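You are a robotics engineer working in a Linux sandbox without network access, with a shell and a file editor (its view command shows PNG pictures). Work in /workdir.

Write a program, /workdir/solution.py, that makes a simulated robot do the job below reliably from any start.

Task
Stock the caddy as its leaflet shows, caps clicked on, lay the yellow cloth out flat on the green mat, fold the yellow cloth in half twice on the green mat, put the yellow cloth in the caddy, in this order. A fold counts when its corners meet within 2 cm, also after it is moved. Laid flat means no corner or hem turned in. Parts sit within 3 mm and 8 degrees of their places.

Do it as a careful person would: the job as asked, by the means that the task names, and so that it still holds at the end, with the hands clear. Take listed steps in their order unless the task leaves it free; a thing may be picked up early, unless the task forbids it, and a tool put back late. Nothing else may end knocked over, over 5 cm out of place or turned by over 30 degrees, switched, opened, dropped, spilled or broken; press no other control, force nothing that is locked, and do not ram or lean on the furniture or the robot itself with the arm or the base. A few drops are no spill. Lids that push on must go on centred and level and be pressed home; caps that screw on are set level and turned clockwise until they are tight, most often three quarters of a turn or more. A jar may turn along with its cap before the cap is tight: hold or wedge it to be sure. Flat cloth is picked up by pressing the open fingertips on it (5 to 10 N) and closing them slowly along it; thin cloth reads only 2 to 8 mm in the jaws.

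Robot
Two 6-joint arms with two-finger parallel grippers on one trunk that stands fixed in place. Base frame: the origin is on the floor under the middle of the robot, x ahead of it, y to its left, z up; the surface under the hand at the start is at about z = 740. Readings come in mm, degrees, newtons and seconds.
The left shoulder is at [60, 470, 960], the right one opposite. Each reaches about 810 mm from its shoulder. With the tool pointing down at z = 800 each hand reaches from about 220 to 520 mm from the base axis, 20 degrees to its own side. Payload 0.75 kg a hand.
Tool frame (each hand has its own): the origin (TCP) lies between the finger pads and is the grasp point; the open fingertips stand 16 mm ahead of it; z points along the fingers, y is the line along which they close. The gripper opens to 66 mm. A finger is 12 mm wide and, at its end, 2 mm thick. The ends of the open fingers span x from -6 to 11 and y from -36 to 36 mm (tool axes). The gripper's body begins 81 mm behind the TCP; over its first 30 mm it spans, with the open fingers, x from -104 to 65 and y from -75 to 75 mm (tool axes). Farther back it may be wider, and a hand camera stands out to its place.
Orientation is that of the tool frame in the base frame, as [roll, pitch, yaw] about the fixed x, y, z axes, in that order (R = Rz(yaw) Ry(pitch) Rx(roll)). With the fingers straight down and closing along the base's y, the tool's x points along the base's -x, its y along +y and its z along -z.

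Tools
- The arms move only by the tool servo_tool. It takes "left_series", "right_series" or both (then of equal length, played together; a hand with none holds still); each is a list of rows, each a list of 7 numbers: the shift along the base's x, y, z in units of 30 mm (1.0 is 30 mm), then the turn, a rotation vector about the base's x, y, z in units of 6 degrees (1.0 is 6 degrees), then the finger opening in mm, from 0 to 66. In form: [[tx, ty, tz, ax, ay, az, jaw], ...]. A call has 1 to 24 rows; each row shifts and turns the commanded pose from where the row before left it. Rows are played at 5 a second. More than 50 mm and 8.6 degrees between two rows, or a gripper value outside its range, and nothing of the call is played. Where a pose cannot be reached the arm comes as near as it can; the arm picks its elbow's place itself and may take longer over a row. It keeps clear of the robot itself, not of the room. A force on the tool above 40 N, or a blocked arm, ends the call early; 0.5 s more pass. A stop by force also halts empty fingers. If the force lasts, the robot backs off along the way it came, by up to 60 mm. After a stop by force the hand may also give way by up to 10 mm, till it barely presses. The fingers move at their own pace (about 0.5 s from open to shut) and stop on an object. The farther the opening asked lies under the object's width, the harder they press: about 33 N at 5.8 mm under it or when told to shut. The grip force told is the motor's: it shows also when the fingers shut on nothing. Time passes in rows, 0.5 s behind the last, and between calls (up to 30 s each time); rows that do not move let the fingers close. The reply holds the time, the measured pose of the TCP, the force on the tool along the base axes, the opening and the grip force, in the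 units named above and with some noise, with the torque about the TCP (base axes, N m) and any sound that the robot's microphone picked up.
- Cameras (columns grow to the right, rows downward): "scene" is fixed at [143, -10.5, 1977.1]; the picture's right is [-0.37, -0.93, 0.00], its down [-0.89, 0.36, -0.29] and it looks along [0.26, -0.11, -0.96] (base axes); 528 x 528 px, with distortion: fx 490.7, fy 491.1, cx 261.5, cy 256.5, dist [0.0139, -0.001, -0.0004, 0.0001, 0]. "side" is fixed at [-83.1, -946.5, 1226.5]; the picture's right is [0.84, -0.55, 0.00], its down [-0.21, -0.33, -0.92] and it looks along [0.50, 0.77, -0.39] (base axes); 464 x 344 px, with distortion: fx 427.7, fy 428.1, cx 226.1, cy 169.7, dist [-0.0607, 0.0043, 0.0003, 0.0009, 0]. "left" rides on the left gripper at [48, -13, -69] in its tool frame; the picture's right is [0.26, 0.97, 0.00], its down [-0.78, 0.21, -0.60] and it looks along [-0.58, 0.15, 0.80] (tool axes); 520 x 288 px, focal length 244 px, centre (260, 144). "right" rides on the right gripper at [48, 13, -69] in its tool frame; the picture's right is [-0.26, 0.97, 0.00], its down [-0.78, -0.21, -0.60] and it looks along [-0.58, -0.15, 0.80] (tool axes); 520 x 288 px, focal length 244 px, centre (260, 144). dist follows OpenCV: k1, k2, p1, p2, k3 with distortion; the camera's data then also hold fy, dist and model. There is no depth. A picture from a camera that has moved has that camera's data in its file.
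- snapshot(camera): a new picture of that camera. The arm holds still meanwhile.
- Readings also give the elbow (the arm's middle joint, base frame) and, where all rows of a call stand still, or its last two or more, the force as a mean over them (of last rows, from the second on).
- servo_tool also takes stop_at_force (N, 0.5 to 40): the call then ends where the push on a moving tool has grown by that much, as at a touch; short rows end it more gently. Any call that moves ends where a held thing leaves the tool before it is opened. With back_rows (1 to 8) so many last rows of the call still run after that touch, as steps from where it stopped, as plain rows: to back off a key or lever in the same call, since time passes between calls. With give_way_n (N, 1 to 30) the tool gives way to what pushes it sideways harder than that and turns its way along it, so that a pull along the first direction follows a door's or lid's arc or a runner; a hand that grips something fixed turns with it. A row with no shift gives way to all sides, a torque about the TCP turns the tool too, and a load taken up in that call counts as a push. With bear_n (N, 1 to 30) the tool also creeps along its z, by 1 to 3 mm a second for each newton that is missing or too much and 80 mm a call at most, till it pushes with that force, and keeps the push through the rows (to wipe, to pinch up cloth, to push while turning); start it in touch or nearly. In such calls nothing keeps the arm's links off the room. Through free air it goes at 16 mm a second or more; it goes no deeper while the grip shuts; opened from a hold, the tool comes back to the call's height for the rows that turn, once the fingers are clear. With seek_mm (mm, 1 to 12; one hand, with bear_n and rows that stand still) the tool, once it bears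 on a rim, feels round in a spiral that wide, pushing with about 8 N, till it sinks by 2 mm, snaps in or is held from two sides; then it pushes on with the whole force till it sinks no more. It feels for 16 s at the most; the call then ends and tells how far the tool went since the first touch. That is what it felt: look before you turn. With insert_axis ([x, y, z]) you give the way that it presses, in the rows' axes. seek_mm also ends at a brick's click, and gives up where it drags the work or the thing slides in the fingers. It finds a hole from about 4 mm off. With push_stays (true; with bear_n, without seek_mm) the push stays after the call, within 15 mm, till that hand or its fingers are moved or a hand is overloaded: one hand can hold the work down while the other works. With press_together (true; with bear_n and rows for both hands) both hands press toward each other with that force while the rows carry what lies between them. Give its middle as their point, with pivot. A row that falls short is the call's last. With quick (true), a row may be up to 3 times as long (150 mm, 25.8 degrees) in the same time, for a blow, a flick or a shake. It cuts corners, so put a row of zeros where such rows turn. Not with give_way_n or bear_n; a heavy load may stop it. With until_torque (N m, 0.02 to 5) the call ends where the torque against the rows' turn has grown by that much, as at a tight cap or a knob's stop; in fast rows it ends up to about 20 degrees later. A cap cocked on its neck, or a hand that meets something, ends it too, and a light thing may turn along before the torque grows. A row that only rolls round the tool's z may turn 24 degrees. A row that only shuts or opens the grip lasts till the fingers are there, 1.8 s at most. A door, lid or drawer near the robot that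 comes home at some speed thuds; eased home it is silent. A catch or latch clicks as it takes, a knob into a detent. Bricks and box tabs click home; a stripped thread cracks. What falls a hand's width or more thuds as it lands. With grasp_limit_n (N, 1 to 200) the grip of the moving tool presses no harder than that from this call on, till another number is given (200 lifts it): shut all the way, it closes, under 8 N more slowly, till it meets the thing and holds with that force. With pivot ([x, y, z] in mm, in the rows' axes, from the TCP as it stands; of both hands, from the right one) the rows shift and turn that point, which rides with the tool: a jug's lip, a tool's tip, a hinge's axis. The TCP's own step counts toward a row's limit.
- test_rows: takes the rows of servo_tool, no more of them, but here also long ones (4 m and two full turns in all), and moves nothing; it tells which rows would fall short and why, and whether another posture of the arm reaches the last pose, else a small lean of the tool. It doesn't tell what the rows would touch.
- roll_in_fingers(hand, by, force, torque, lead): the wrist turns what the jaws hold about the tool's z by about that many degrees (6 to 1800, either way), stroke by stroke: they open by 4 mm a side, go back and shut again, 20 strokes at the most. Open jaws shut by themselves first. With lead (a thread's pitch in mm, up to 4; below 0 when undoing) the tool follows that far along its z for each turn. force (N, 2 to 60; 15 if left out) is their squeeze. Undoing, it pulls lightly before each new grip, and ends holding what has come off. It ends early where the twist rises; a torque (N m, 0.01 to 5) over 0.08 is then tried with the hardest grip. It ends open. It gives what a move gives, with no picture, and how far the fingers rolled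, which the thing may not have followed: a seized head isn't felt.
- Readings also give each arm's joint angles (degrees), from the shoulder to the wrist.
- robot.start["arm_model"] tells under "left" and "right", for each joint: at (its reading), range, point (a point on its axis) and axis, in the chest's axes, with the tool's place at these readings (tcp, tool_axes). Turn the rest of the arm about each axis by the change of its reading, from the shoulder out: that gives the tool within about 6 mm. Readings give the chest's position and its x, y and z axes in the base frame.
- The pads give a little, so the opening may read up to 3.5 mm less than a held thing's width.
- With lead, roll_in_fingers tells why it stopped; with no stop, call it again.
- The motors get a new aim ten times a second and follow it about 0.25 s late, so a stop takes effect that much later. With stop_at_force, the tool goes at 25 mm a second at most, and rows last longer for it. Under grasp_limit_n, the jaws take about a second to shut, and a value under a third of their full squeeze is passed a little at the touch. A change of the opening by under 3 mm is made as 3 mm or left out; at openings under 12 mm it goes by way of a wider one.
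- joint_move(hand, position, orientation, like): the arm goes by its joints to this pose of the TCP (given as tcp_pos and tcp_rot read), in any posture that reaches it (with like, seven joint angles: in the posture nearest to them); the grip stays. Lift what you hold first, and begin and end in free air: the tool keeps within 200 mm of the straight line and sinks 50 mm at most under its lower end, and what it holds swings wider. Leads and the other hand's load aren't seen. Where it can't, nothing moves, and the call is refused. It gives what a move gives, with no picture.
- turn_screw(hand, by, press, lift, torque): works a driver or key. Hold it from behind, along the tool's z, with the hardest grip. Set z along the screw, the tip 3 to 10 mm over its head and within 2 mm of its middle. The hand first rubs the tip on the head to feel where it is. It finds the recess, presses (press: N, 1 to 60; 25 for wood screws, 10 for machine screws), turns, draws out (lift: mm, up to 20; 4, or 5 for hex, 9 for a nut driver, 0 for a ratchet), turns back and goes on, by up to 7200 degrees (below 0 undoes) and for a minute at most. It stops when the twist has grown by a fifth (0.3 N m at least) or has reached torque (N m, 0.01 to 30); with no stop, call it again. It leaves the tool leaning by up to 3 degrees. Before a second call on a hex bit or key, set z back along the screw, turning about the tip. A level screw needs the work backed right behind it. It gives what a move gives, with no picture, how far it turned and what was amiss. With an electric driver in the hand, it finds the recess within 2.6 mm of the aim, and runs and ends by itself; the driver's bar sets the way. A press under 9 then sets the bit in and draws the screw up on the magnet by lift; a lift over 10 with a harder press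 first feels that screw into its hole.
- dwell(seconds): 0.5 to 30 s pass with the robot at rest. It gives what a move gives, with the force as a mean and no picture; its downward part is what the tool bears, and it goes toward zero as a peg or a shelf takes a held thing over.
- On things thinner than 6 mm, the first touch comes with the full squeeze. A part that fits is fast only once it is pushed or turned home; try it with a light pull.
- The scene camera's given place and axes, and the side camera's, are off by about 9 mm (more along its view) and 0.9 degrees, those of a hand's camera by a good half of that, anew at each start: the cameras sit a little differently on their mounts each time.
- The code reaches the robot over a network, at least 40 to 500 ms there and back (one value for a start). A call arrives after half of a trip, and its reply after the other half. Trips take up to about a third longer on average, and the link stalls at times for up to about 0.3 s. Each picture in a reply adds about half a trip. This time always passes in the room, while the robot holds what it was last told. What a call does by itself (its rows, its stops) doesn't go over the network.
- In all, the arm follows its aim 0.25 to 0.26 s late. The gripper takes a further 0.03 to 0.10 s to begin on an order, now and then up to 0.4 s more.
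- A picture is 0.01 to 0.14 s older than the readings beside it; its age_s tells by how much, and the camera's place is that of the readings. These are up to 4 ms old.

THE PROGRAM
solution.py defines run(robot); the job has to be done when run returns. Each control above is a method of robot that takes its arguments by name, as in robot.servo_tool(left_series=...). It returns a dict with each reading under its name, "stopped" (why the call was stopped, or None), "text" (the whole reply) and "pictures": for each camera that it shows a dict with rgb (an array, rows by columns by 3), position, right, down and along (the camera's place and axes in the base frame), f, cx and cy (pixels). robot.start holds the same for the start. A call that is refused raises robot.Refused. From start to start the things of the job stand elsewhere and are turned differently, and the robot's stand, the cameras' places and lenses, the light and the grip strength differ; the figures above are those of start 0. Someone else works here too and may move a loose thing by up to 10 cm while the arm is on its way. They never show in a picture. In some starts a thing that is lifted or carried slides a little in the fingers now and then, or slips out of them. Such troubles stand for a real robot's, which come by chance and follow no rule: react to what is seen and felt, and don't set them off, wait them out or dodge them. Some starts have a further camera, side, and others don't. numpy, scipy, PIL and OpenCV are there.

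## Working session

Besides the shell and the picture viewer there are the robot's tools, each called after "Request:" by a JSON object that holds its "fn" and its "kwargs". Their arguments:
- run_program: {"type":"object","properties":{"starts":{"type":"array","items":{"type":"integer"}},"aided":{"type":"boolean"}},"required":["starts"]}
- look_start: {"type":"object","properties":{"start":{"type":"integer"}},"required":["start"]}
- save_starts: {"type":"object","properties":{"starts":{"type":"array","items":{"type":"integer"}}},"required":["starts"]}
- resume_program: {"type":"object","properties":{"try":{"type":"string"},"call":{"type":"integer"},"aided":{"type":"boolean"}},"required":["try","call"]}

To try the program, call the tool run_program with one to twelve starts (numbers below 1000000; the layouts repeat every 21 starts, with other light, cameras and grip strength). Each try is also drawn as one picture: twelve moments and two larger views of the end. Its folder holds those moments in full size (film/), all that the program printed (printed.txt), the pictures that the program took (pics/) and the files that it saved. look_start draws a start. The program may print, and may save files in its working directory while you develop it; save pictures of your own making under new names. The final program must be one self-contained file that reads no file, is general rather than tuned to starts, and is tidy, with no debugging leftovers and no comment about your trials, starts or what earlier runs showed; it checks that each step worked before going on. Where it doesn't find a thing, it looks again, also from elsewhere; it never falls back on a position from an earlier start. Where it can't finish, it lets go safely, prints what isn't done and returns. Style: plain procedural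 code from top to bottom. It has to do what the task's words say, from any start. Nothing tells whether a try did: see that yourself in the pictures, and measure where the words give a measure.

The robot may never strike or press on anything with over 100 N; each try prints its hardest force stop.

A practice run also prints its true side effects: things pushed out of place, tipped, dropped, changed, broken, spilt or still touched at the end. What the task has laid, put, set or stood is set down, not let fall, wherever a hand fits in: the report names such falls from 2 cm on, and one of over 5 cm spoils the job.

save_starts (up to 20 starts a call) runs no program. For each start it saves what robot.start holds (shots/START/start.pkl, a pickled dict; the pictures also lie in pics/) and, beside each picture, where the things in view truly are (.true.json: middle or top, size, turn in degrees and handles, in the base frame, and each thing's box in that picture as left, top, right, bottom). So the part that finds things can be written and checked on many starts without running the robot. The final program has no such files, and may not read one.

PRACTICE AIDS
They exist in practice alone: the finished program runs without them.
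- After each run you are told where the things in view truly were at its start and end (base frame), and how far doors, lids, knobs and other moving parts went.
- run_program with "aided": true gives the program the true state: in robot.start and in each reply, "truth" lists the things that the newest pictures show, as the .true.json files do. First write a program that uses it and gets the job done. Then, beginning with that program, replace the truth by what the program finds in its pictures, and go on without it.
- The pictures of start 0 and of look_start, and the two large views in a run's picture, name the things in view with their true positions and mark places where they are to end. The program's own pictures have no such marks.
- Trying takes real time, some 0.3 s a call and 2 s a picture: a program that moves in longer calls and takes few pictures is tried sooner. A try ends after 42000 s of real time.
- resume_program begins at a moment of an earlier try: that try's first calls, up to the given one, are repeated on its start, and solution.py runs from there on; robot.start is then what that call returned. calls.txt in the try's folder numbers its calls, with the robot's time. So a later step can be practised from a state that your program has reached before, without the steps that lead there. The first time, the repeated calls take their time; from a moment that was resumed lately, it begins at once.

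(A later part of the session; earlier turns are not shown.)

```bash
cd /workdir && cat src/motion.py src/calib.py
```

```text
# ---------------------------------------------------------------- moving the arms

PLAY = np.array([0.05, 0.55, 0.45, 0.15, 0.15, 0.0])  # how far each joint trails its command through friction
STIFFNESS = np.array([5.0, 5, 4, 2.5, 2, 2.5])  # N m for each degree that a joint is held back


class Stuck(Exception):
    """The step at hand cannot be carried on."""


def call(tool, **arguments):
    try:
        reply = getattr(S["robot"], tool)(**arguments)
    except S["robot"].Refused as refusal:
        raise Stuck(f"{tool} was refused: {refusal}")
    if "time" in reply:
        S["reading"] = reply
    return reply


def reading(hand, name):
    return S["reading"][f"{hand}_{name}"]


def read_joints(hand):
    mirror = 1 if hand == "right" else -1
    return np.delete(reading(hand, "joint angles"), 2) * np.array([mirror, 1, 1, mirror, 1, mirror])


def tool_pose(hand):
    """Where the tool truly is: the readings with the calibration applied."""
    q, model = read_joints(hand), S["model"][hand]
    p, R = chain(hand, q + model[:6])[2]
    return p + model[6:9] + reading(hand, "tcp_pos") - chain(hand, q)[2][0], R


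def true_joints(hand):
    return joints_at(hand, tool_pose(hand), read_joints(hand))


def joints_at(hand, pose, near=None):
    return joints_for(hand, (pose[0] - S["model"][hand][6:9], pose[1]), near)


def wrist_span(hand, pose):
    return np.linalg.norm(pose[0] - HAND_LENGTH * pose[1][:, 2] - SHOULDER[hand] - S["model"][hand][6:9])


def reachable(hand, pose):
    return within_limits(hand, joints_at(hand, pose))


def command_for(hand, q):
    """The pose to ask for so that the joints stand at q, against their friction and the push that is wanted."""
    axes, points, (tcp, _) = chain(hand, q)
    give = np.cross(axes, tcp - points) @ S["push"][hand] / 1000 / STIFFNESS
    return chain(hand, q - S["model"][hand][:6] + PLAY * S["play"][hand] + give)[2]


def rows_for(hand, joints, push=None):
    """Rows that lead a hand from where it is through these joint angles, building up a push (N) on the way."""
    q, rows = true_joints(hand), []
    last = command_for(hand, q)
    pushes = np.linspace(S["push"][hand], np.zeros(3) if push is None else push, len(joints) + 1)[1:]
    for goal, S["push"][hand] in zip(joints, pushes):
        S["play"][hand] = np.clip(S["play"][hand] + (goal - q) / 0.15, -1, 1)
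        q, pose = goal, command_for(hand, goal)
        rows.append(np.r_[(pose[0] - last[0]) / 30, turn_vector(pose[1] @ last[1].T) / 6, S["jaw"][hand]])
        last = pose
    return np.array(rows)


def send(rows, **options):
    """Plays rows for one hand or both. True if all of them ran."""
    count = len(next(iter(rows.values())))
    split = {hand: [] for hand in rows}
    for i in range(count):
        parts = max(int(max(np.linalg.norm(r[i, :3]) * 30 / 49, np.linalg.norm(r[i, 3:6]) * 6 / 8.4)) + 1
                    for r in rows.values())
        for hand, r in rows.items():
            split[hand] += [[float(v) for v in (*(r[i, :6] / parts), r[i, 6])]] * parts
    for first in range(0, len(next(iter(split.values()))), 24):
        series = {hand + "_series": r[first:first + 24] for hand, r in split.items()}
        reply = call("servo_tool", **series, **options)
        S["sounds"] += " ".join(str(value) for key, value in reply.items() if "sound" in key or "heard" in key)
        if reply["stopped"] or any("out of reach" in key for key in reply):
            dbg("STOP", reply["stopped"], [(k, v) for k, v in reply.items() if "out of reach" in k])
            for hand in rows:
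                S["play"][hand], S["push"][hand] = np.zeros(6), np.zeros(3)
            return False
    return True


def steps_between(a, b, step):
    turned = np.linalg.norm(turn_vector(b[1] @ a[1].T))
    return int(max(np.linalg.norm(b[0] - a[0]) / step, turned / min(7.0, step / 3))) + 1


def follow(paths, step=38.0, jaws=None, rest=0, push=None, **options):
    """Moves hands in straight lines through their lists of poses, in time with each other, then rests for some rows."""
    S["jaw"].update(jaws or {})
    last = {hand: tool_pose(hand) for hand in paths}
    joints = {hand: [true_joints(hand)] for hand in paths}
    for goals in zip(*paths.values()):
        goals = dict(zip(paths, goals))
        count = max(steps_between(last[hand], goals[hand], step) for hand in paths)
        for hand in paths:
            for k in range(1, count + 1):
                joints[hand].append(joints_at(hand, blend(last[hand], goals[hand], k / count), joints[hand][-1]))
        last = goals
    return send({hand: rows_for(hand, q[1:] + q[-1:] * rest, push) for hand, q in joints.items()}, **options)


def go(hand, *poses, jaw=None, **options):
    return follow({hand: poses}, jaws=None if jaw is None else {hand: jaw}, **options)


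def sweep(goals):
    """Moves hands by their joints, straight from where these stand to where they must. True if all rows ran."""
    ends = {hand: (true_joints(hand), joints_at(hand, pose)) for hand, pose in goals.items()}
    count = 1
    for hand, (a, b) in ends.items():
        way = [chain(hand, a + (b - a) * s)[2] for s in np.linspace(0, 1, 7)]
        count = max(count, int(6 * max(max(np.linalg.norm(v[0] - u[0]) / 44,
                                           np.linalg.norm(turn_vector(v[1] @ u[1].T)) / 7.8)
                                       for u, v in zip(way, way[1:]))) + 1)
    shares = np.arange(1, count + 1)[:, None] / count
    return send({hand: rows_for(hand, a + (b - a) * shares) for hand, (a, b) in ends.items()})


def swing(goals, jaw=None):
    """Moves hands through free air by their joints, which also unwinds the wrists. True if they have got there."""
    def astray(hand):
        return np.abs(true_joints(hand) - joints_at(hand, goals[hand])).max()

    if jaw is not None:
        S["jaw"].update({hand: jaw for hand in goals})
    if goals and not sweep(goals):
        for hand in [*goals, *goals]:
            if astray(hand) > 4:
                sweep({hand: goals[hand]})
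    for hand in goals:
        if astray(hand) > 25:
            q = joints_at(hand, goals[hand]) - S["model"][hand][:6]
            p, R = chain(hand, q)[2]
            mirror = 1 if hand == "right" else -1
            like = np.insert(q * np.array([mirror, 1, 1, mirror, 1, mirror]), 2, 0.0)
            try:
                call("joint_move", hand=hand, position=p.tolist(), like=like.tolist(),
                     orientation=Rotation.from_matrix(R).as_euler("xyz", degrees=True).tolist())
            except Stuck:
                return False
    return all(astray(hand) < 8 for hand in goals)


def press(hands, force):
    """Has hands that touch something bear straight down on it with this force, without sliding."""
    return send({hand: rows_for(hand, [true_joints(hand)] * 3, -force * UP) for hand in hands})


def still(hands, jaws, **options):
    """Rows that only work the fingers, one for each opening in `jaws`."""
    for hand in hands:
        S["jaw"][hand] = jaws[-1]
    return send({hand: np.c_[np.zeros((len(jaws), 6)), jaws] for hand in hands}, **options)


def shifted(pose, by):
    return pose[0] + by, pose[1]


def pose_with(point, place, R):
    """The pose that brings a point given in the tool's frame to a place."""
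    return place - R @ point, R

# ---------------------------------------------------------------- colours

def hue_sat_val(view):
    """Hue in degrees, saturation and brightness, with the camera's colour cast taken out once it is known."""
    if "hsv" not in view:
        rgb = view["rgb"].astype(np.float32) * S["gain"].get(view["name"], np.ones(3)).astype(np.float32) / 255
        view["hsv"] = cv2.split(cv2.cvtColor(cv2.GaussianBlur(rgb, (0, 0), 0.7), cv2.COLOR_RGB2HSV))
    return view["hsv"]


def ramp(value, low, high):
    return np.clip((value - low) / (high - low), 0, 1)


def hue_near(hue, middle, width, soft=4.0):
    return ramp(width - np.abs(wrap(hue - middle)), -soft, soft)


def mat_colour(view):
    hue, sat, val = hue_sat_val(view)
    return hue_near(hue, 152, 35) * ramp(sat, 0.15, 0.25) * ramp(val, 0.1, 0.16)


def mat_brightness(view):
    on_mat = mat_colour(view) > 0.9
    return float(np.median(hue_sat_val(view)[2][on_mat])) if on_mat.sum() > 200 else 0.4


# ---------------------------------------------------------------- the caddy, and calibration on it

# In the caddy's own frame: origin under its middle, x towards the rack.
CADDY_LOW, CADDY_HIGH = np.array([-133.0, -100, 0]), np.array([133.0, 100, 28])
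RACK_LOW, RACK_HIGH = np.array([72.0, -97, 4]), np.array([130.0, 97, 26])
TRAY_MIDDLE = np.array([-29.0, 0, 4])
MODEL_SPREAD = np.array([1.2, 0.8, 0.8, 2.5, 2.5, 2.5, 14, 5, 3, 0.4, 0.4, 0.4, 4, 4, 7])


def from_caddy(points, caddy=None):
    x, y, yaw = S["caddy"] if caddy is None else caddy
    return points @ turn([0, 0, yaw]).T + [x, y, TABLE]


def to_caddy(points, caddy=None):
    x, y, yaw = S["caddy"] if caddy is None else caddy
    return (points - [x, y, TABLE]) @ turn([0, 0, yaw])


def camera_in_tool(hand):
    side = 1 if hand == "right" else -1
    u, _, v = np.linalg.svd([[-0.2557 * side, -0.7759, -0.5768], [0.9668, -0.205 * side, -0.1526 * side],
                             [0, -0.5967, 0.8025]])
    return {"R": u @ v, "t": np.array([48, 12.7 * side, -69.5])}


def finger_outline(opening):
    """Samples of the fingertips' edges that the hand's own camera sees, in the tool's frame."""
    out = []
    for side in (-1, 1):
        y = opening / 2
        far, near = np.array([0.1, side * (y + 0.35), 16]), np.array([10.0, side * (y + 0.55), 16.4])
        inner, outer = np.array([-0.347, side * 0.09, -1]), np.array([0.216, side * 0.4, -1])
        back = near + [0, side * 0.5, 0]
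        out += [line_samples(far + inner, far + 25 * inner, [-1, -side, 0], 2),
                line_samples(0.9 * far + 0.1 * near, 0.15 * far + 0.85 * near, [0, -side, 3], 1),
                line_samples(back + outer, back + 19 * outer, [1, side, 1], 2)]
    return np.vstack(out)


def clear_of_fingers(view, opening):
    camera = nudged(dict(view, **camera_in_tool(view["name"])), S["model"][view["name"]][9:])
    hidden = np.zeros(view["rgb"].shape[:2], np.uint8)
    for side in (-1, 1):
        finger = np.array([[0, 0, 16], [10, 1, 16.5], [-24, 6, -54], [22, 22, -26], [28, 24, -40], [27, 24, -52],
                           [27, 4, -52], [-20, 25, -54]])
        pixels = project(camera, (finger + [0, opening / 2, 0]) * [1, side, 1])
        cv2.fillConvexPoly(hidden, cv2.convexHull(np.clip(pixels, -3000, 3000).astype(np.int32)), 1)
    margin = 9 if view["name"] in S["gain"] else 31
    return (1 - cv2.dilate(hidden, np.ones((margin, margin), np.uint8))).astype(np.float32)


def calibrated(raw, model):
    """A hand camera's view put right by a model: six joint offsets, a shift, and the camera's seat."""
    axes, points, _ = raw["chain"]
    view = nudged(raw, model[9:])
    for axis, point, offset in list(zip(axes, points, model))[::-1]:
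        R = turn(axis * offset)
        view["R"], view["t"] = R @ view["R"], point + R @ (view["t"] - point)
    view["t"] = view["t"] + model[6:9]
    return view


def look(name):
    raw = raw_view(name, call("snapshot", camera=name)["pictures"][name])
    if name not in HANDS:
        return nudged(raw, S["model"][name])
    raw["chain"] = chain(name, read_joints(name))
    raw["free"] = clear_of_fingers(raw, reading(name, "gripper_width"))
    return dict(calibrated(raw, S["model"][name]), raw=raw)


def fit_mount(hand, views):
    """Finds how the camera sits on the hand from the outline of the open fingers."""
    background = np.max([view["rgb"].max(2) for view in views], 0)
    image = cv2.GaussianBlur(np.minimum(background, 130).astype(np.float32), (0, 0), 0.7)
    camera = dict(views[0], **camera_in_tool(hand), free=np.ones(image.shape, np.float32))
    samples, x = finger_outline(OPEN), np.zeros(6)
    for radius in (40, 25, 12, 6, 3):
        pixels, normals, found = find_edges(nudged(camera, x), image, samples, radius, 6)
        edges = samples[found, :3], pixels[found], normals[found]
        x = least_squares(lambda x: np.r_[softened(edge_errors(nudged(camera, x), *edges), radius / 6),
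                                          0.5 * x / MODEL_SPREAD[9:]], x).x
    S["model"][hand][9:] = x
    S["fingers"][hand] = camera, edges


def softened(errors, scale):
    """Errors whose squares grow ever more slowly beyond `scale`, so that strays count little."""
    return np.sign(errors) * scale * np.sqrt(np.log1p((errors / scale)**2))


def grid(xs, ys, z):
    return np.array([[x, y, z] for x in xs for y in ys], float)


def caddy_patches(view):
    """Pairs of points on and round the caddy and a map of the colour that belongs there."""
    _, sat, val = hue_sat_val(view)
    level = mat_brightness(view)
    white = ramp(sat, 0.28, 0.18) * ramp(val, 0.9 * level, 1.2 * level)
    dark = ramp(val, 0.75 * level, 0.55 * level) * ramp(sat, 0.6, 0.45)
    around = np.vstack([grid(np.linspace(-130, 110, 8), (-116, 116), 10), grid([-152], np.linspace(-90, 90, 6), 10)])
    patches = [(grid(np.linspace(-120, 52, 6), np.linspace(-88, 88, 6), 8), white),
               (grid((80, 101, 122), np.linspace(-88, 88, 8), 27), dark), (around, mat_colour(view))]
    return [(points, np.where(view["free"] > 0, cv2.blur(colour, (3, 3)), 0.4)) for points, colour in patches]


def search_caddy(view, near=(520.0, -150.0, 0.0), within=330):
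    """The caddy's place (x, y, yaw) that best explains a view, and its score from 0 to 1."""
    patches = caddy_patches(view)
    best, score = np.array(near), 0.0
    for reach, step, yaws in ((within, 15, np.arange(-24, 25, 8)), (16, 4, np.arange(-6, 7, 2))):
        shifts = grid(*[np.arange(-reach, reach + 1, step)] * 2, 0)
        centre, score = best, 0.0
        for yaw in yaws:
            caddy = centre + [0, 0, yaw]
            scores = np.mean([sample(colour, project(view, from_caddy(points, caddy) + shifts[:, None]), 0.3, 0).mean(1)
                              for points, colour in patches], 0)
            if scores.max() > score:
                best, score = caddy + shifts[scores.argmax()], scores.max()
    return best, score


def aimed_at_caddy(view, reach, count):
    """The view with its camera turned so that the caddy appears where it is known to be: the likeliest ways."""
    patches = [(from_caddy(points), colour) for points, colour in caddy_patches(view)]
    angles = np.linspace(-reach, reach, 13)
    turns = np.array([[a, b, c, 0, 0, 0] for a in angles for b in angles for c in angles[2:11:2]])
    scores = np.array([sum(sample(colour, project(nudged(view, x), points), 0.4, 0).mean() for points, colour in patches)
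                       for x in turns])
    chosen = []
    for _ in range(count):
        x = turns[scores.argmax()]
        scores[np.linalg.norm(turns - x, axis=1) < 0.35 * reach] = 0
        chosen.append(nudged(view, x))
    return chosen


def greenness(view):
    rgb = view["rgb"] * S["gain"].get(view["name"], np.ones(3))
    return cv2.GaussianBlur((rgb[..., 1] - rgb[..., 0]).astype(np.float32), (0, 0), 0.7)


def brightness(view):
    return cv2.GaussianBlur(view["rgb"].min(2).astype(np.float32), (0, 0), 0.6)


def caddy_edges(view, radius, caddy=None):
    """Points of the caddy's outline and the rack's, in the caddy's frame, with their pixels and normals."""
    eye = to_caddy(view["t"], caddy)
    shell, rack = box_outline(CADDY_LOW, CADDY_HIGH, eye, 6), box_outline(RACK_LOW, RACK_HIGH, eye, 4)
    at_rim = eye + (rack[:, :3] - eye) * ((CADDY_HIGH[2] - eye[2]) / (rack[:, 2:3] - eye[2]))
    hidden = (np.abs(at_rim[:, :2]) > RACK_HIGH[:2] + 0.5).any(1)
    rack[hidden & (rack[:, 0] > RACK_LOW[0]), 2] = CADDY_HIGH[2]
    rack = rack[~hidden | (rack[:, 0] > RACK_LOW[0]) & (rack[:, 5] == 0)]
    R = turn([0, 0, (S["caddy"] if caddy is None else caddy)[2]])
    edges = []
    for samples, image, least in ((shell, greenness(view), 5), (rack, brightness(view), 10)):
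        placed = np.c_[from_caddy(samples[:, :3], caddy), samples[:, 3:6] @ R.T, samples[:, 6:] @ R.T]
        pixels, normals, found = find_edges(view, image, placed, radius, least)
        edges.append((samples[found, :3], pixels[found], normals[found]))
    return tuple(np.vstack(column) for column in zip(*edges))


def fitted_to_caddy(view, radii, spread=(3, 3, 3, 12, 12, 12)):
    """The view with its camera moved so that the caddy's outline fits, and the edges that agree."""
    x = np.zeros(6)
    for radius in radii:
        points, pixels, normals = caddy_edges(nudged(view, x), radius)
        placed = from_caddy(points)
        x = least_squares(lambda x: np.r_[softened(edge_errors(nudged(view, x), placed, pixels, normals), radius / 5),
                                          x / spread], x).x
    good = np.abs(edge_errors(nudged(view, x), placed, pixels, normals)) < 1.0
    return nudged(view, x), (points[good], pixels[good], normals[good])


def adjust(hand, sightings, free_caddy, scale=1.0):
    """Fits a hand's model, and if asked the caddy's place, to the edges seen in several views."""
    camera, fingers = S["fingers"][hand]

    def errors(x):
        caddy = S["caddy"] + x[15:] * free_caddy
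        seen = [edge_errors(calibrated(raw, x[:15]), from_caddy(points, caddy), pixels, normals)
                for raw, (points, pixels, normals) in sightings]
        return np.r_[0.35 * softened(np.concatenate(seen), scale),
                     softened(edge_errors(nudged(camera, x[9:15]), *fingers), 0.5),
                     0.6 * x[:15] / MODEL_SPREAD, 0.001 * x[15:]]

    x = least_squares(errors, np.r_[S["model"][hand], 0, 0, 0], x_scale="jac").x
    S["model"][hand], S["caddy"] = x[:15], S["caddy"] + x[15:] * free_caddy


def learn_colour_cast(name, views):
    floor = from_caddy(grid(np.linspace(-95, 40, 8), np.linspace(-65, 65, 8), 4))
    seen = []
    for view in views:
        pixels = project(view, floor)
        rgb = np.stack([sample(view["rgb"][..., c], pixels, order=0) for c in range(3)], 1).astype(float)
        seen += [c / c.mean() for c, free in zip(rgb, sample(view["free"], pixels, order=0))
                 if free and 0.7 * c.max() < c.min() and 90 < c.max() < 250]
    S["gain"][name] = 1 / np.median(seen, 0) if len(seen) > 10 else np.ones(3)


def calibrate_from(hand, views, free_caddy):
    """Calibrates an arm from its camera's views of the caddy. Returns the number of views that fit well."""
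    raws = [view["raw"] for view in views]
    fit_mount(hand, raws)
    S["gain"][hand] = np.ones(3)
    for raw in raws:
        raw["free"] = clear_of_fingers(raw, OPEN)
    sightings = []
    for raw in raws:
        view = calibrated(raw, S["model"][hand])
        fits = [fitted_to_caddy(v, (9, 6, 4, 2.5))[1] for v in [view] + aimed_at_caddy(view, 8, 3)]
        sightings.append((raw, max(fits, key=lambda edges: len(edges[0]))))
    for scale in (20, 2):
        adjust(hand, [sighting for sighting in sightings if len(sighting[1][0]) > 60] or sightings, free_caddy, scale)
    for radius in (4, 2.5):
        sightings = [(raw, caddy_edges(calibrated(raw, S["model"][hand]), radius)) for raw in raws]
        adjust(hand, sightings, free_caddy)
    views = [calibrated(raw, S["model"][hand]) for raw in raws]
    learn_colour_cast(hand, views)
    agreeing = [(np.abs(edge_errors(view, from_caddy(points), pixels, normals)) < 1).sum()
                for view, (_, (points, pixels, normals)) in zip(views, sightings)]
    dbg("calib", hand, S["model"][hand].round(1), S["caddy"].round(1), np.array(agreeing), np.array([len(s[1][0]) for s in sightings]), S["gain"][hand].round(2).tolist())
    return views, sum(count > 60 for count in agreeing)


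def begin(robot):
    S.clear()
    S.update(robot=robot, reading=robot.start, sounds="", gain={}, fingers={}, feet={}, seated=[],
             jaw={hand: OPEN for hand in HANDS},
             play={hand: np.zeros(6) for hand in HANDS}, push={hand: np.zeros(3) for hand in HANDS},
             model={"left": np.zeros(15), "right": np.zeros(15), "scene": np.zeros(6), "side": np.zeros(6)})
```

```bash
cd /workdir && cat src/survey.py src/parts.py src/main.py; cat exp/g1.py exp/g2.py
```

```text
# ---------------------------------------------------------------- looking round

PARKED = {"left": (np.array([375.0, 430, 1010]), tool_frame(-15, 0)),
          "right": (np.array([375.0, -480, 1010]), tool_frame(0, 0))}
# Views of the caddy: azimuth from the line from the shoulder, lean, distance, and the point looked at (caddy's x).
CALIBRATION_VIEWS = {"right": [(-20, 0, 440, 0), (-55, 0, 400, 0), (-25, 15, 300, 80), (10, 20, 320, 70),
                               (30, 0, 360, 20), (-5, -20, 380, 0)],
                     "left": [(0, 8, 450, 0), (-30, 15, 420, 0), (-8, 28, 390, 20), (9, 12, 420, 40)]}


def radial(hand, point):
    return heading(point[:2] - SHOULDER[hand][:2])


def viewpoint(hand, target, azimuth, lean, distance, lowest=905.0):
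    """A reachable pose from which the hand's camera has `target` between the fingers."""
    camera = camera_in_tool(hand)
    for _ in range(30):
        pose = pose_with(camera["t"] + distance * camera["R"][:, 2], target, tool_frame(azimuth, lean))
        if pose[0][2] < lowest:
            distance += 12
        elif np.linalg.norm(pose[0] - HAND_LENGTH * pose[1][:, 2] - SHOULDER[hand]) > 575:
            lean, distance = lean + 2, distance + 4
        elif pose[0][0] < 270 or not reachable(hand, pose):
            lean -= 3
        else:
            break
    return pose


def look_from(hand, pose):
    swing({hand: pose}, OPEN)
    return look(hand)


def calibrate(hand, free_caddy):
    views = []
    for azimuth, lean, distance, x in CALIBRATION_VIEWS[hand]:
        target = from_caddy(np.array([x, 0.0, 10.0]))
        views.append(look_from(hand, viewpoint(hand, target, radial(hand, target) + azimuth, lean, distance)))
        if free_caddy and len(views) == 1:
            S["caddy"] = search_caddy(views[0])[0]
    return calibrate_from(hand, views, free_caddy)

# ---------------------------------------------------------------- finding the parts

# Profiles from the foot up: height, radius and the colour above that height. For the flat brush, half its thickness.
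PROFILES = {
    "bottle": [(0, 17, "blue"), (28, 17, "pale"), (68, 17, "blue"), (75, 16.5, "blue"), (82, 11, "pale"),
               (86, 11, "pale"), (87, 9, "pale"), (96, 9, "pale"), (97, 6, "pale"), (106, 6, "pale")],
    "tube": [(0, 12, "pale"), (72, 12, "pale"), (73, 11, "pale"), (76, 11, "pale"), (77, 8, "any"), (83, 8, "any")],
    "brush": [(0, 7, "yellow"), (30, 7, "yellow"), (58, 5, "any"), (67, 5, "dark"), (68, 4.2, "dark"), (90, 4.2, "dark")],
    "puffer": [(0, 14, "red"), (26, 14, "red"), (32, 18, "red"), (40, 20.4, "red"), (48, 21, "red"), (57, 19.6, "red"),
               (65, 16, "red"), (71, 11, "red"), (75, 4.5, "dark"), (112, 1.5, "dark")],
    "lid": [(0, 12.3, "green"), (16, 12.3, "green")],
    "cap": [(0, 11, "orange"), (24, 11, "orange")]}
BRUSH_HALF_WIDTH = 12.6
HUES = {"blue": (205, 22, 0.5), "red": (0, 13, 0.6), "orange": (23, 9, 0.45), "yellow": (45, 10, 0.62),
        "green": (122, 17, 0.45), "cloth": (40, 17, 0.4)}


def colour_map(view, colour):
    """How much each pixel looks like a colour, from 0 to 1."""
    maps = view.setdefault("maps", {})
    if colour not in maps:
        hue, sat, val = hue_sat_val(view)
        level = mat_brightness(view)
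        if colour == "mat":
            maps[colour] = mat_colour(view) * (1 - colour_map(view, "green"))
        elif colour == "any":
            maps[colour] = 1 - colour_map(view, "mat")
        elif colour == "pale":
            maps[colour] = ramp(sat, 0.3 + 0.12 * hue_near(hue, 80, 45), 0.2) * ramp(val, 0.5 * level, 0.7 * level)
        elif colour == "dark":
            maps[colour] = ramp(val, 0.75 * level, 0.55 * level) * ramp(sat, 0.55, 0.4)
        else:
            middle, width, least = HUES[colour]
            dim = 0.35 * level if colour == "cloth" else 0.08
            maps[colour] = hue_near(hue, middle, width) * ramp(sat, least - 0.08, least + 0.08) * ramp(val, dim, 1.6 * dim)
    return maps[colour]


def height_of(name):
    return PROFILES[name][-1][0]


def section(name, z):
    """Radius and colour at a height."""
    heights, radii, colours = zip(*PROFILES[name])
    return np.interp(z, heights, radii), colours[np.searchsorted(heights, z, "right") - 1]


def rings(name, step=4.0):
    """Points on a part's surface in its own frame, ring above ring."""
    heights = np.union1d([row[0] for row in PROFILES[name]], np.arange(0, height_of(name), step))
    round_ = np.array([towards(a) for a in np.arange(0, 360, 7.5)])
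    square = round_ / np.linalg.norm(round_, 5, axis=1, keepdims=True)
    radii = [section(name, z)[0] for z in heights]
    return np.array([(square * [r, BRUSH_HALF_WIDTH, 0] if name == "brush" else r * round_) + z * UP
                     for r, z in zip(radii, heights)])


def part_evidence(view, name, feet):
    """For each place of the foot: how far a view speaks for the part standing there, and how much of it is in sight."""
    facing = at((view["t"] - feet).T, np.zeros(len(feet))).T
    facing /= np.maximum(np.linalg.norm(facing, axis=1, keepdims=True), 1e-6)
    across = np.cross(facing, UP)
    total, seen, levels = np.zeros(len(feet)), np.zeros(len(feet)), np.linspace(0.1, 0.92, 7) * height_of(name)
    for z in levels:
        radius, colour = section(name, z)
        like, mat = colour_map(view, colour), colour_map(view, "mat")
        wide = 1.3 * (BRUSH_HALF_WIDTH if name == "brush" else radius) + 4
        inside = project(view, feet + z * UP + radius * np.array([0.6 * facing + k * across for k in (-0.5, 0.5)]))
        outside = project(view, feet + z * UP + wide * np.array([-across, across]))
        free = sample(view["free"], inside, order=0).mean(0)
        total += free * ((sample(like, inside) - 0.7 * sample(mat, inside)).mean(0)
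                         - 0.8 * (sample(like, outside) * sample(view["free"], outside, order=0)).mean(0))
        seen += free
    ground = project(view, feet + 30 * np.array([-across, across, facing]))
    total += 0.25 * seen * (sample(colour_map(view, "mat"), ground).max(0) - 1)
    return total / len(levels), seen / len(levels)


def search_part(name, views, near=None, reach=0):
    """The likeliest place of a part's foot on the mat and its score, over all the mat or near a place."""
    x, y, _ = S["caddy"]
    if near is None:
        feet = grid(np.arange(245, x + 160, 6), np.arange(y - 300, y + 480, 6), TABLE)
        feet = feet[(np.abs(to_caddy(feet)[:, :2]) > CADDY_HIGH[:2] + 5).any(1)]
    else:
        feet = near + grid(*[np.arange(-reach, reach + 1, 3)] * 2, 0)
    for fine in (grid(*[np.arange(-6, 7, 1)] * 2, 0), None):
        evidence = np.array([part_evidence(view, name, feet) for view in views])
        scores = evidence[:, 0].sum(0) / (evidence[:, 1].sum(0) + 0.08 * len(views))
        best = feet[scores.argmax()]
        if fine is not None:
            feet = best + fine
    return best, scores.max()


def silhouette(view, points):
    """Those points of a stack of rings that lie on its outline in a view: their indices, pixels and normals."""
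    pixels = project(view, points)
    low = np.clip(pixels.reshape(-1, 2).min(0), -300, 800) - 8
    scaled = np.clip((pixels - low) * 3, 0, 3000)
    mask = np.zeros(tuple(scaled.reshape(-1, 2).max(0)[::-1].astype(int) + 24), np.uint8)
    for pair in zip(scaled, scaled[1:]):
        cv2.fillConvexPoly(mask, cv2.convexHull(np.rint(np.vstack(pair)).astype(np.int32)), 1)
    depth = cv2.distanceTransform(mask, cv2.DIST_L2, 5)
    scaled = scaled.reshape(-1, 2)
    chosen = np.flatnonzero(sample(depth, scaled) < 1.8)
    slope = np.gradient(cv2.GaussianBlur(mask.astype(np.float32), (0, 0), 4))
    normals = -np.c_[sample(slope[1], scaled[chosen]), sample(slope[0], scaled[chosen])]
    normals /= np.maximum(np.linalg.norm(normals, axis=1, keepdims=True), 1e-9)
    _, spread = np.unique(np.rint(scaled[chosen] / 6), axis=0, return_index=True)
    return chosen[spread], pixels.reshape(-1, 2)[chosen[spread]], normals[spread]


def colour_borders(view, name, pose, own):
    """Points on the near side of a part where one colour meets another: as `silhouette`, with the colour inside."""
    out = []
    for below, above in zip(PROFILES[name], PROFILES[name][1:]):
        if below[2] != above[2] and above[1] > 4.6:
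            ring = own[own[:, 0, 2] == above[0]][0]
            placed = ring @ pose[1].T + pose[0]
            outward = np.cross(np.roll(placed, -1, 0) - np.roll(placed, 1, 0), pose[1][:, 2])
            near = np.flatnonzero([unit(n) @ unit(view["t"] - p) > 0.25 for n, p in zip(outward, placed)])
            way, colour = (-1, above[2]) if below[2] in ("pale", "any") else (1, below[2])
            for k in near:
                before, here, after, up = project(view, np.array([placed[k - 1], placed[k], placed[(k + 1) % len(ring)],
                                                                  placed[k] + way * pose[1][:, 2]]))
                normal = unit((after - before)[::-1] * [1, -1])
                out.append((ring[k], here, normal * np.sign(normal @ (up - here)), colour))
    return out


def part_edges(view, name, pose, radius, hidden=None):
    """Points of a part's edges in its own frame with the pixels found for them and normals; and how many were sought.

    Points between the two heights in `hidden` are left out."""
    own = rings(name)
    chosen, start, normals = silhouette(view, own @ pose[1].T + pose[0])
    sought = [(point, pixel, normal, section(name, point[2])[1])
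              for point, pixel, normal in zip(own.reshape(-1, 3)[chosen], start, normals)]
    points, start, normals, colours = map(np.array, zip(*sought, *colour_borders(view, name, pose, own)))
    steps = np.arange(-radius - 2, radius + 2.01, 0.5)
    line = start[:, None] + steps[:, None] * normals[:, None]
    rgb = cv2.GaussianBlur(view["rgb"].astype(np.float32), (0, 0), 0.7)
    profile = np.stack([sample(rgb[..., c], line) for c in range(3)], -1)
    change = np.linalg.norm(profile[:, 5:-3] - profile[:, 3:-5], axis=2)
    like = np.zeros(line.shape[:2])
    for colour in set(colours):
        like[colours == colour] = sample(colour_map(view, colour), line[colours == colour])
    free = sample(view["free"], line, order=0)
    change *= free[:, 8:] * free[:, :-8]
    steps = steps[4:-4]
    strength = change * (0.1 + like[:, :-8]) * (1.25 - like[:, 8:]) * np.exp(-0.7 * (steps / radius)**2)
    row, best = np.arange(len(points)), np.clip(strength.argmax(1), 1, len(steps) - 2)
    before, peak, after = change[row, best - 1], change[row, best], change[row, best + 1]
    offset = steps[best] + 0.5 * np.clip(0.5 * (before - after) / np.minimum(before - 2 * peak + after, -1e-6), -1, 1)
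    in_sight = free[:, free.shape[1] // 2] > 0
    if hidden:
        in_sight &= (points[:, 2] < hidden[0]) | (points[:, 2] > hidden[1])
    found = (strength[row, best] > 3) & in_sight
    return (points[found], (start + offset[:, None] * normals)[found], normals[found]), in_sight.sum()


def fit_part(name, views, pose_for, spread, start, radii=(6, 4, 2.5)):
    """Fits the numbers that `pose_for` turns into a pose. Returns them and the share of the outline that agrees."""
    x = np.array(start, float)

    def errors(x):
        p, R = pose_for(x)
        return np.concatenate([edge_errors(view, e[0] @ R.T + p, *e[1:]) for view, (e, _) in zip(views, edges)])

    for radius in radii:
        edges = [part_edges(view, name, pose_for(x), radius) for view in views]
        x = least_squares(lambda x: np.r_[softened(errors(x), radius / 4), (x - start) / spread], x, x_scale=spread).x
    return x, (np.abs(errors(x)) < 1.3).sum() / max(sum(count for _, count in edges), 25)


def standing(x):
    return at(x, TABLE), turn([0, 0, x[2]])


def fit_standing(name, views, foot):
    """Place and yaw of a part that stands near `foot`, and how well that fits."""
    fits = [fit_part(name, views, standing, np.array([8, 8, 40.0]), [foot[0], foot[1], yaw])
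            for yaw in (np.arange(-75, 90, 30) if name == "brush" else [0])]
    return max(fits, key=lambda fit: fit[1])

# ---------------------------------------------------------------- the job

def prepare():
    """Finds the caddy, calibrates both arms and the scene camera on it, and finds the parts."""
    swing(PARKED, OPEN)
    S["caddy"], views = search_caddy(look("scene"))[0], []
    for hand in ("right", "left"):
        for _ in range(3):
            seen, fitting = calibrate(hand, hand == "right")
            if fitting >= 3:
                break
        if fitting < 2:
            raise Stuck("the caddy was not found")
        views += seen + survey(hand)
        swing({hand: PARKED[hand]})
    S["leaflet"] = S["caddy"][0] + 158
    learn_scene()
    note_parts(views)


def run(robot):
    begin(robot)
    try:
        prepare()
        for name in PROFILES:
            stock(name)
        rise("right", 930)
        stow_cloth()
        print("The caddy is stocked, and the cloth lies folded in it.")
    except Stuck as problem:
        left_over = [name for name in PROFILES if name not in S["seated"]] + ["cloth"]
        print(f"Not finished: {problem}. Still to be put in the caddy: {', '.join(left_over)}.")
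    try:
        for hand in HANDS:
            rise(hand, 930)
        swing(PARKED, OPEN)
    except Stuck as problem:
        print(f"The hands could not be drawn back: {problem}.")
NAMES=dict(bottle='blue spray bottle',tube='swab tube',brush='yellow dusting brush',puffer='red air puffer',cap='orange spray cap',lid='green swab lid')
KNOWN={}
def remember():
    for t in LOG.truth or []: KNOWN[t['name']]=t
def true_off(name):
    t,c=true(NAMES[name]),true('white cleaning')
    if t and c: return (np.array(t['centre'])-c['centre'])[:2]-HOLES[CLOSES.get(name,name)],t['centre'][2]-height_of(name)/2-740-SEAT_HEIGHT[name],t.get('tilt')
def W(p):
    return from_caddy(np.array(p,float)-at(KNOWN['c0'],TABLE),KNOWN['caddy0'])
def report(tag):
    remember(); c=KNOWN.get('yellow cloth')
    if c and 'c0' in KNOWN: dbg(tag,W(c['own_corners']).round().astype(int).tolist(),c['lies_open'],c['top_z'],[reading(h,'gripper_width') for h in HANDS])
    else: dbg(tag,[[0,0,740]],0,740)
def shots():
    look('scene')
    try: look('side')
    except Stuck: pass
def setup(robot):
    begin(robot); remember(); prepare(); remember()
    if 'white cleaning caddy' in KNOWN: KNOWN['c0']=KNOWN['white cleaning caddy']['centre'][:2]; KNOWN['caddy0']=S['caddy'].copy()
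def run(robot):
    setup(robot)
    k=int(robot.start['left_tcp_pos'][0]*10)%2
    S.update(until=1900); S['top press']=k; print('top press',k)
    for name in PROFILES:
        try: stock(name)
        except Stuck as e: print(e)
        dbg("DONE", name, true_off(name))
    rise("right", 930); print('stocked',S['seated'])
    try: stow_cloth(); print('stowed')
    except Stuck as e: print(e)
    swing(PARKED,OPEN); shots(); report('END')
```

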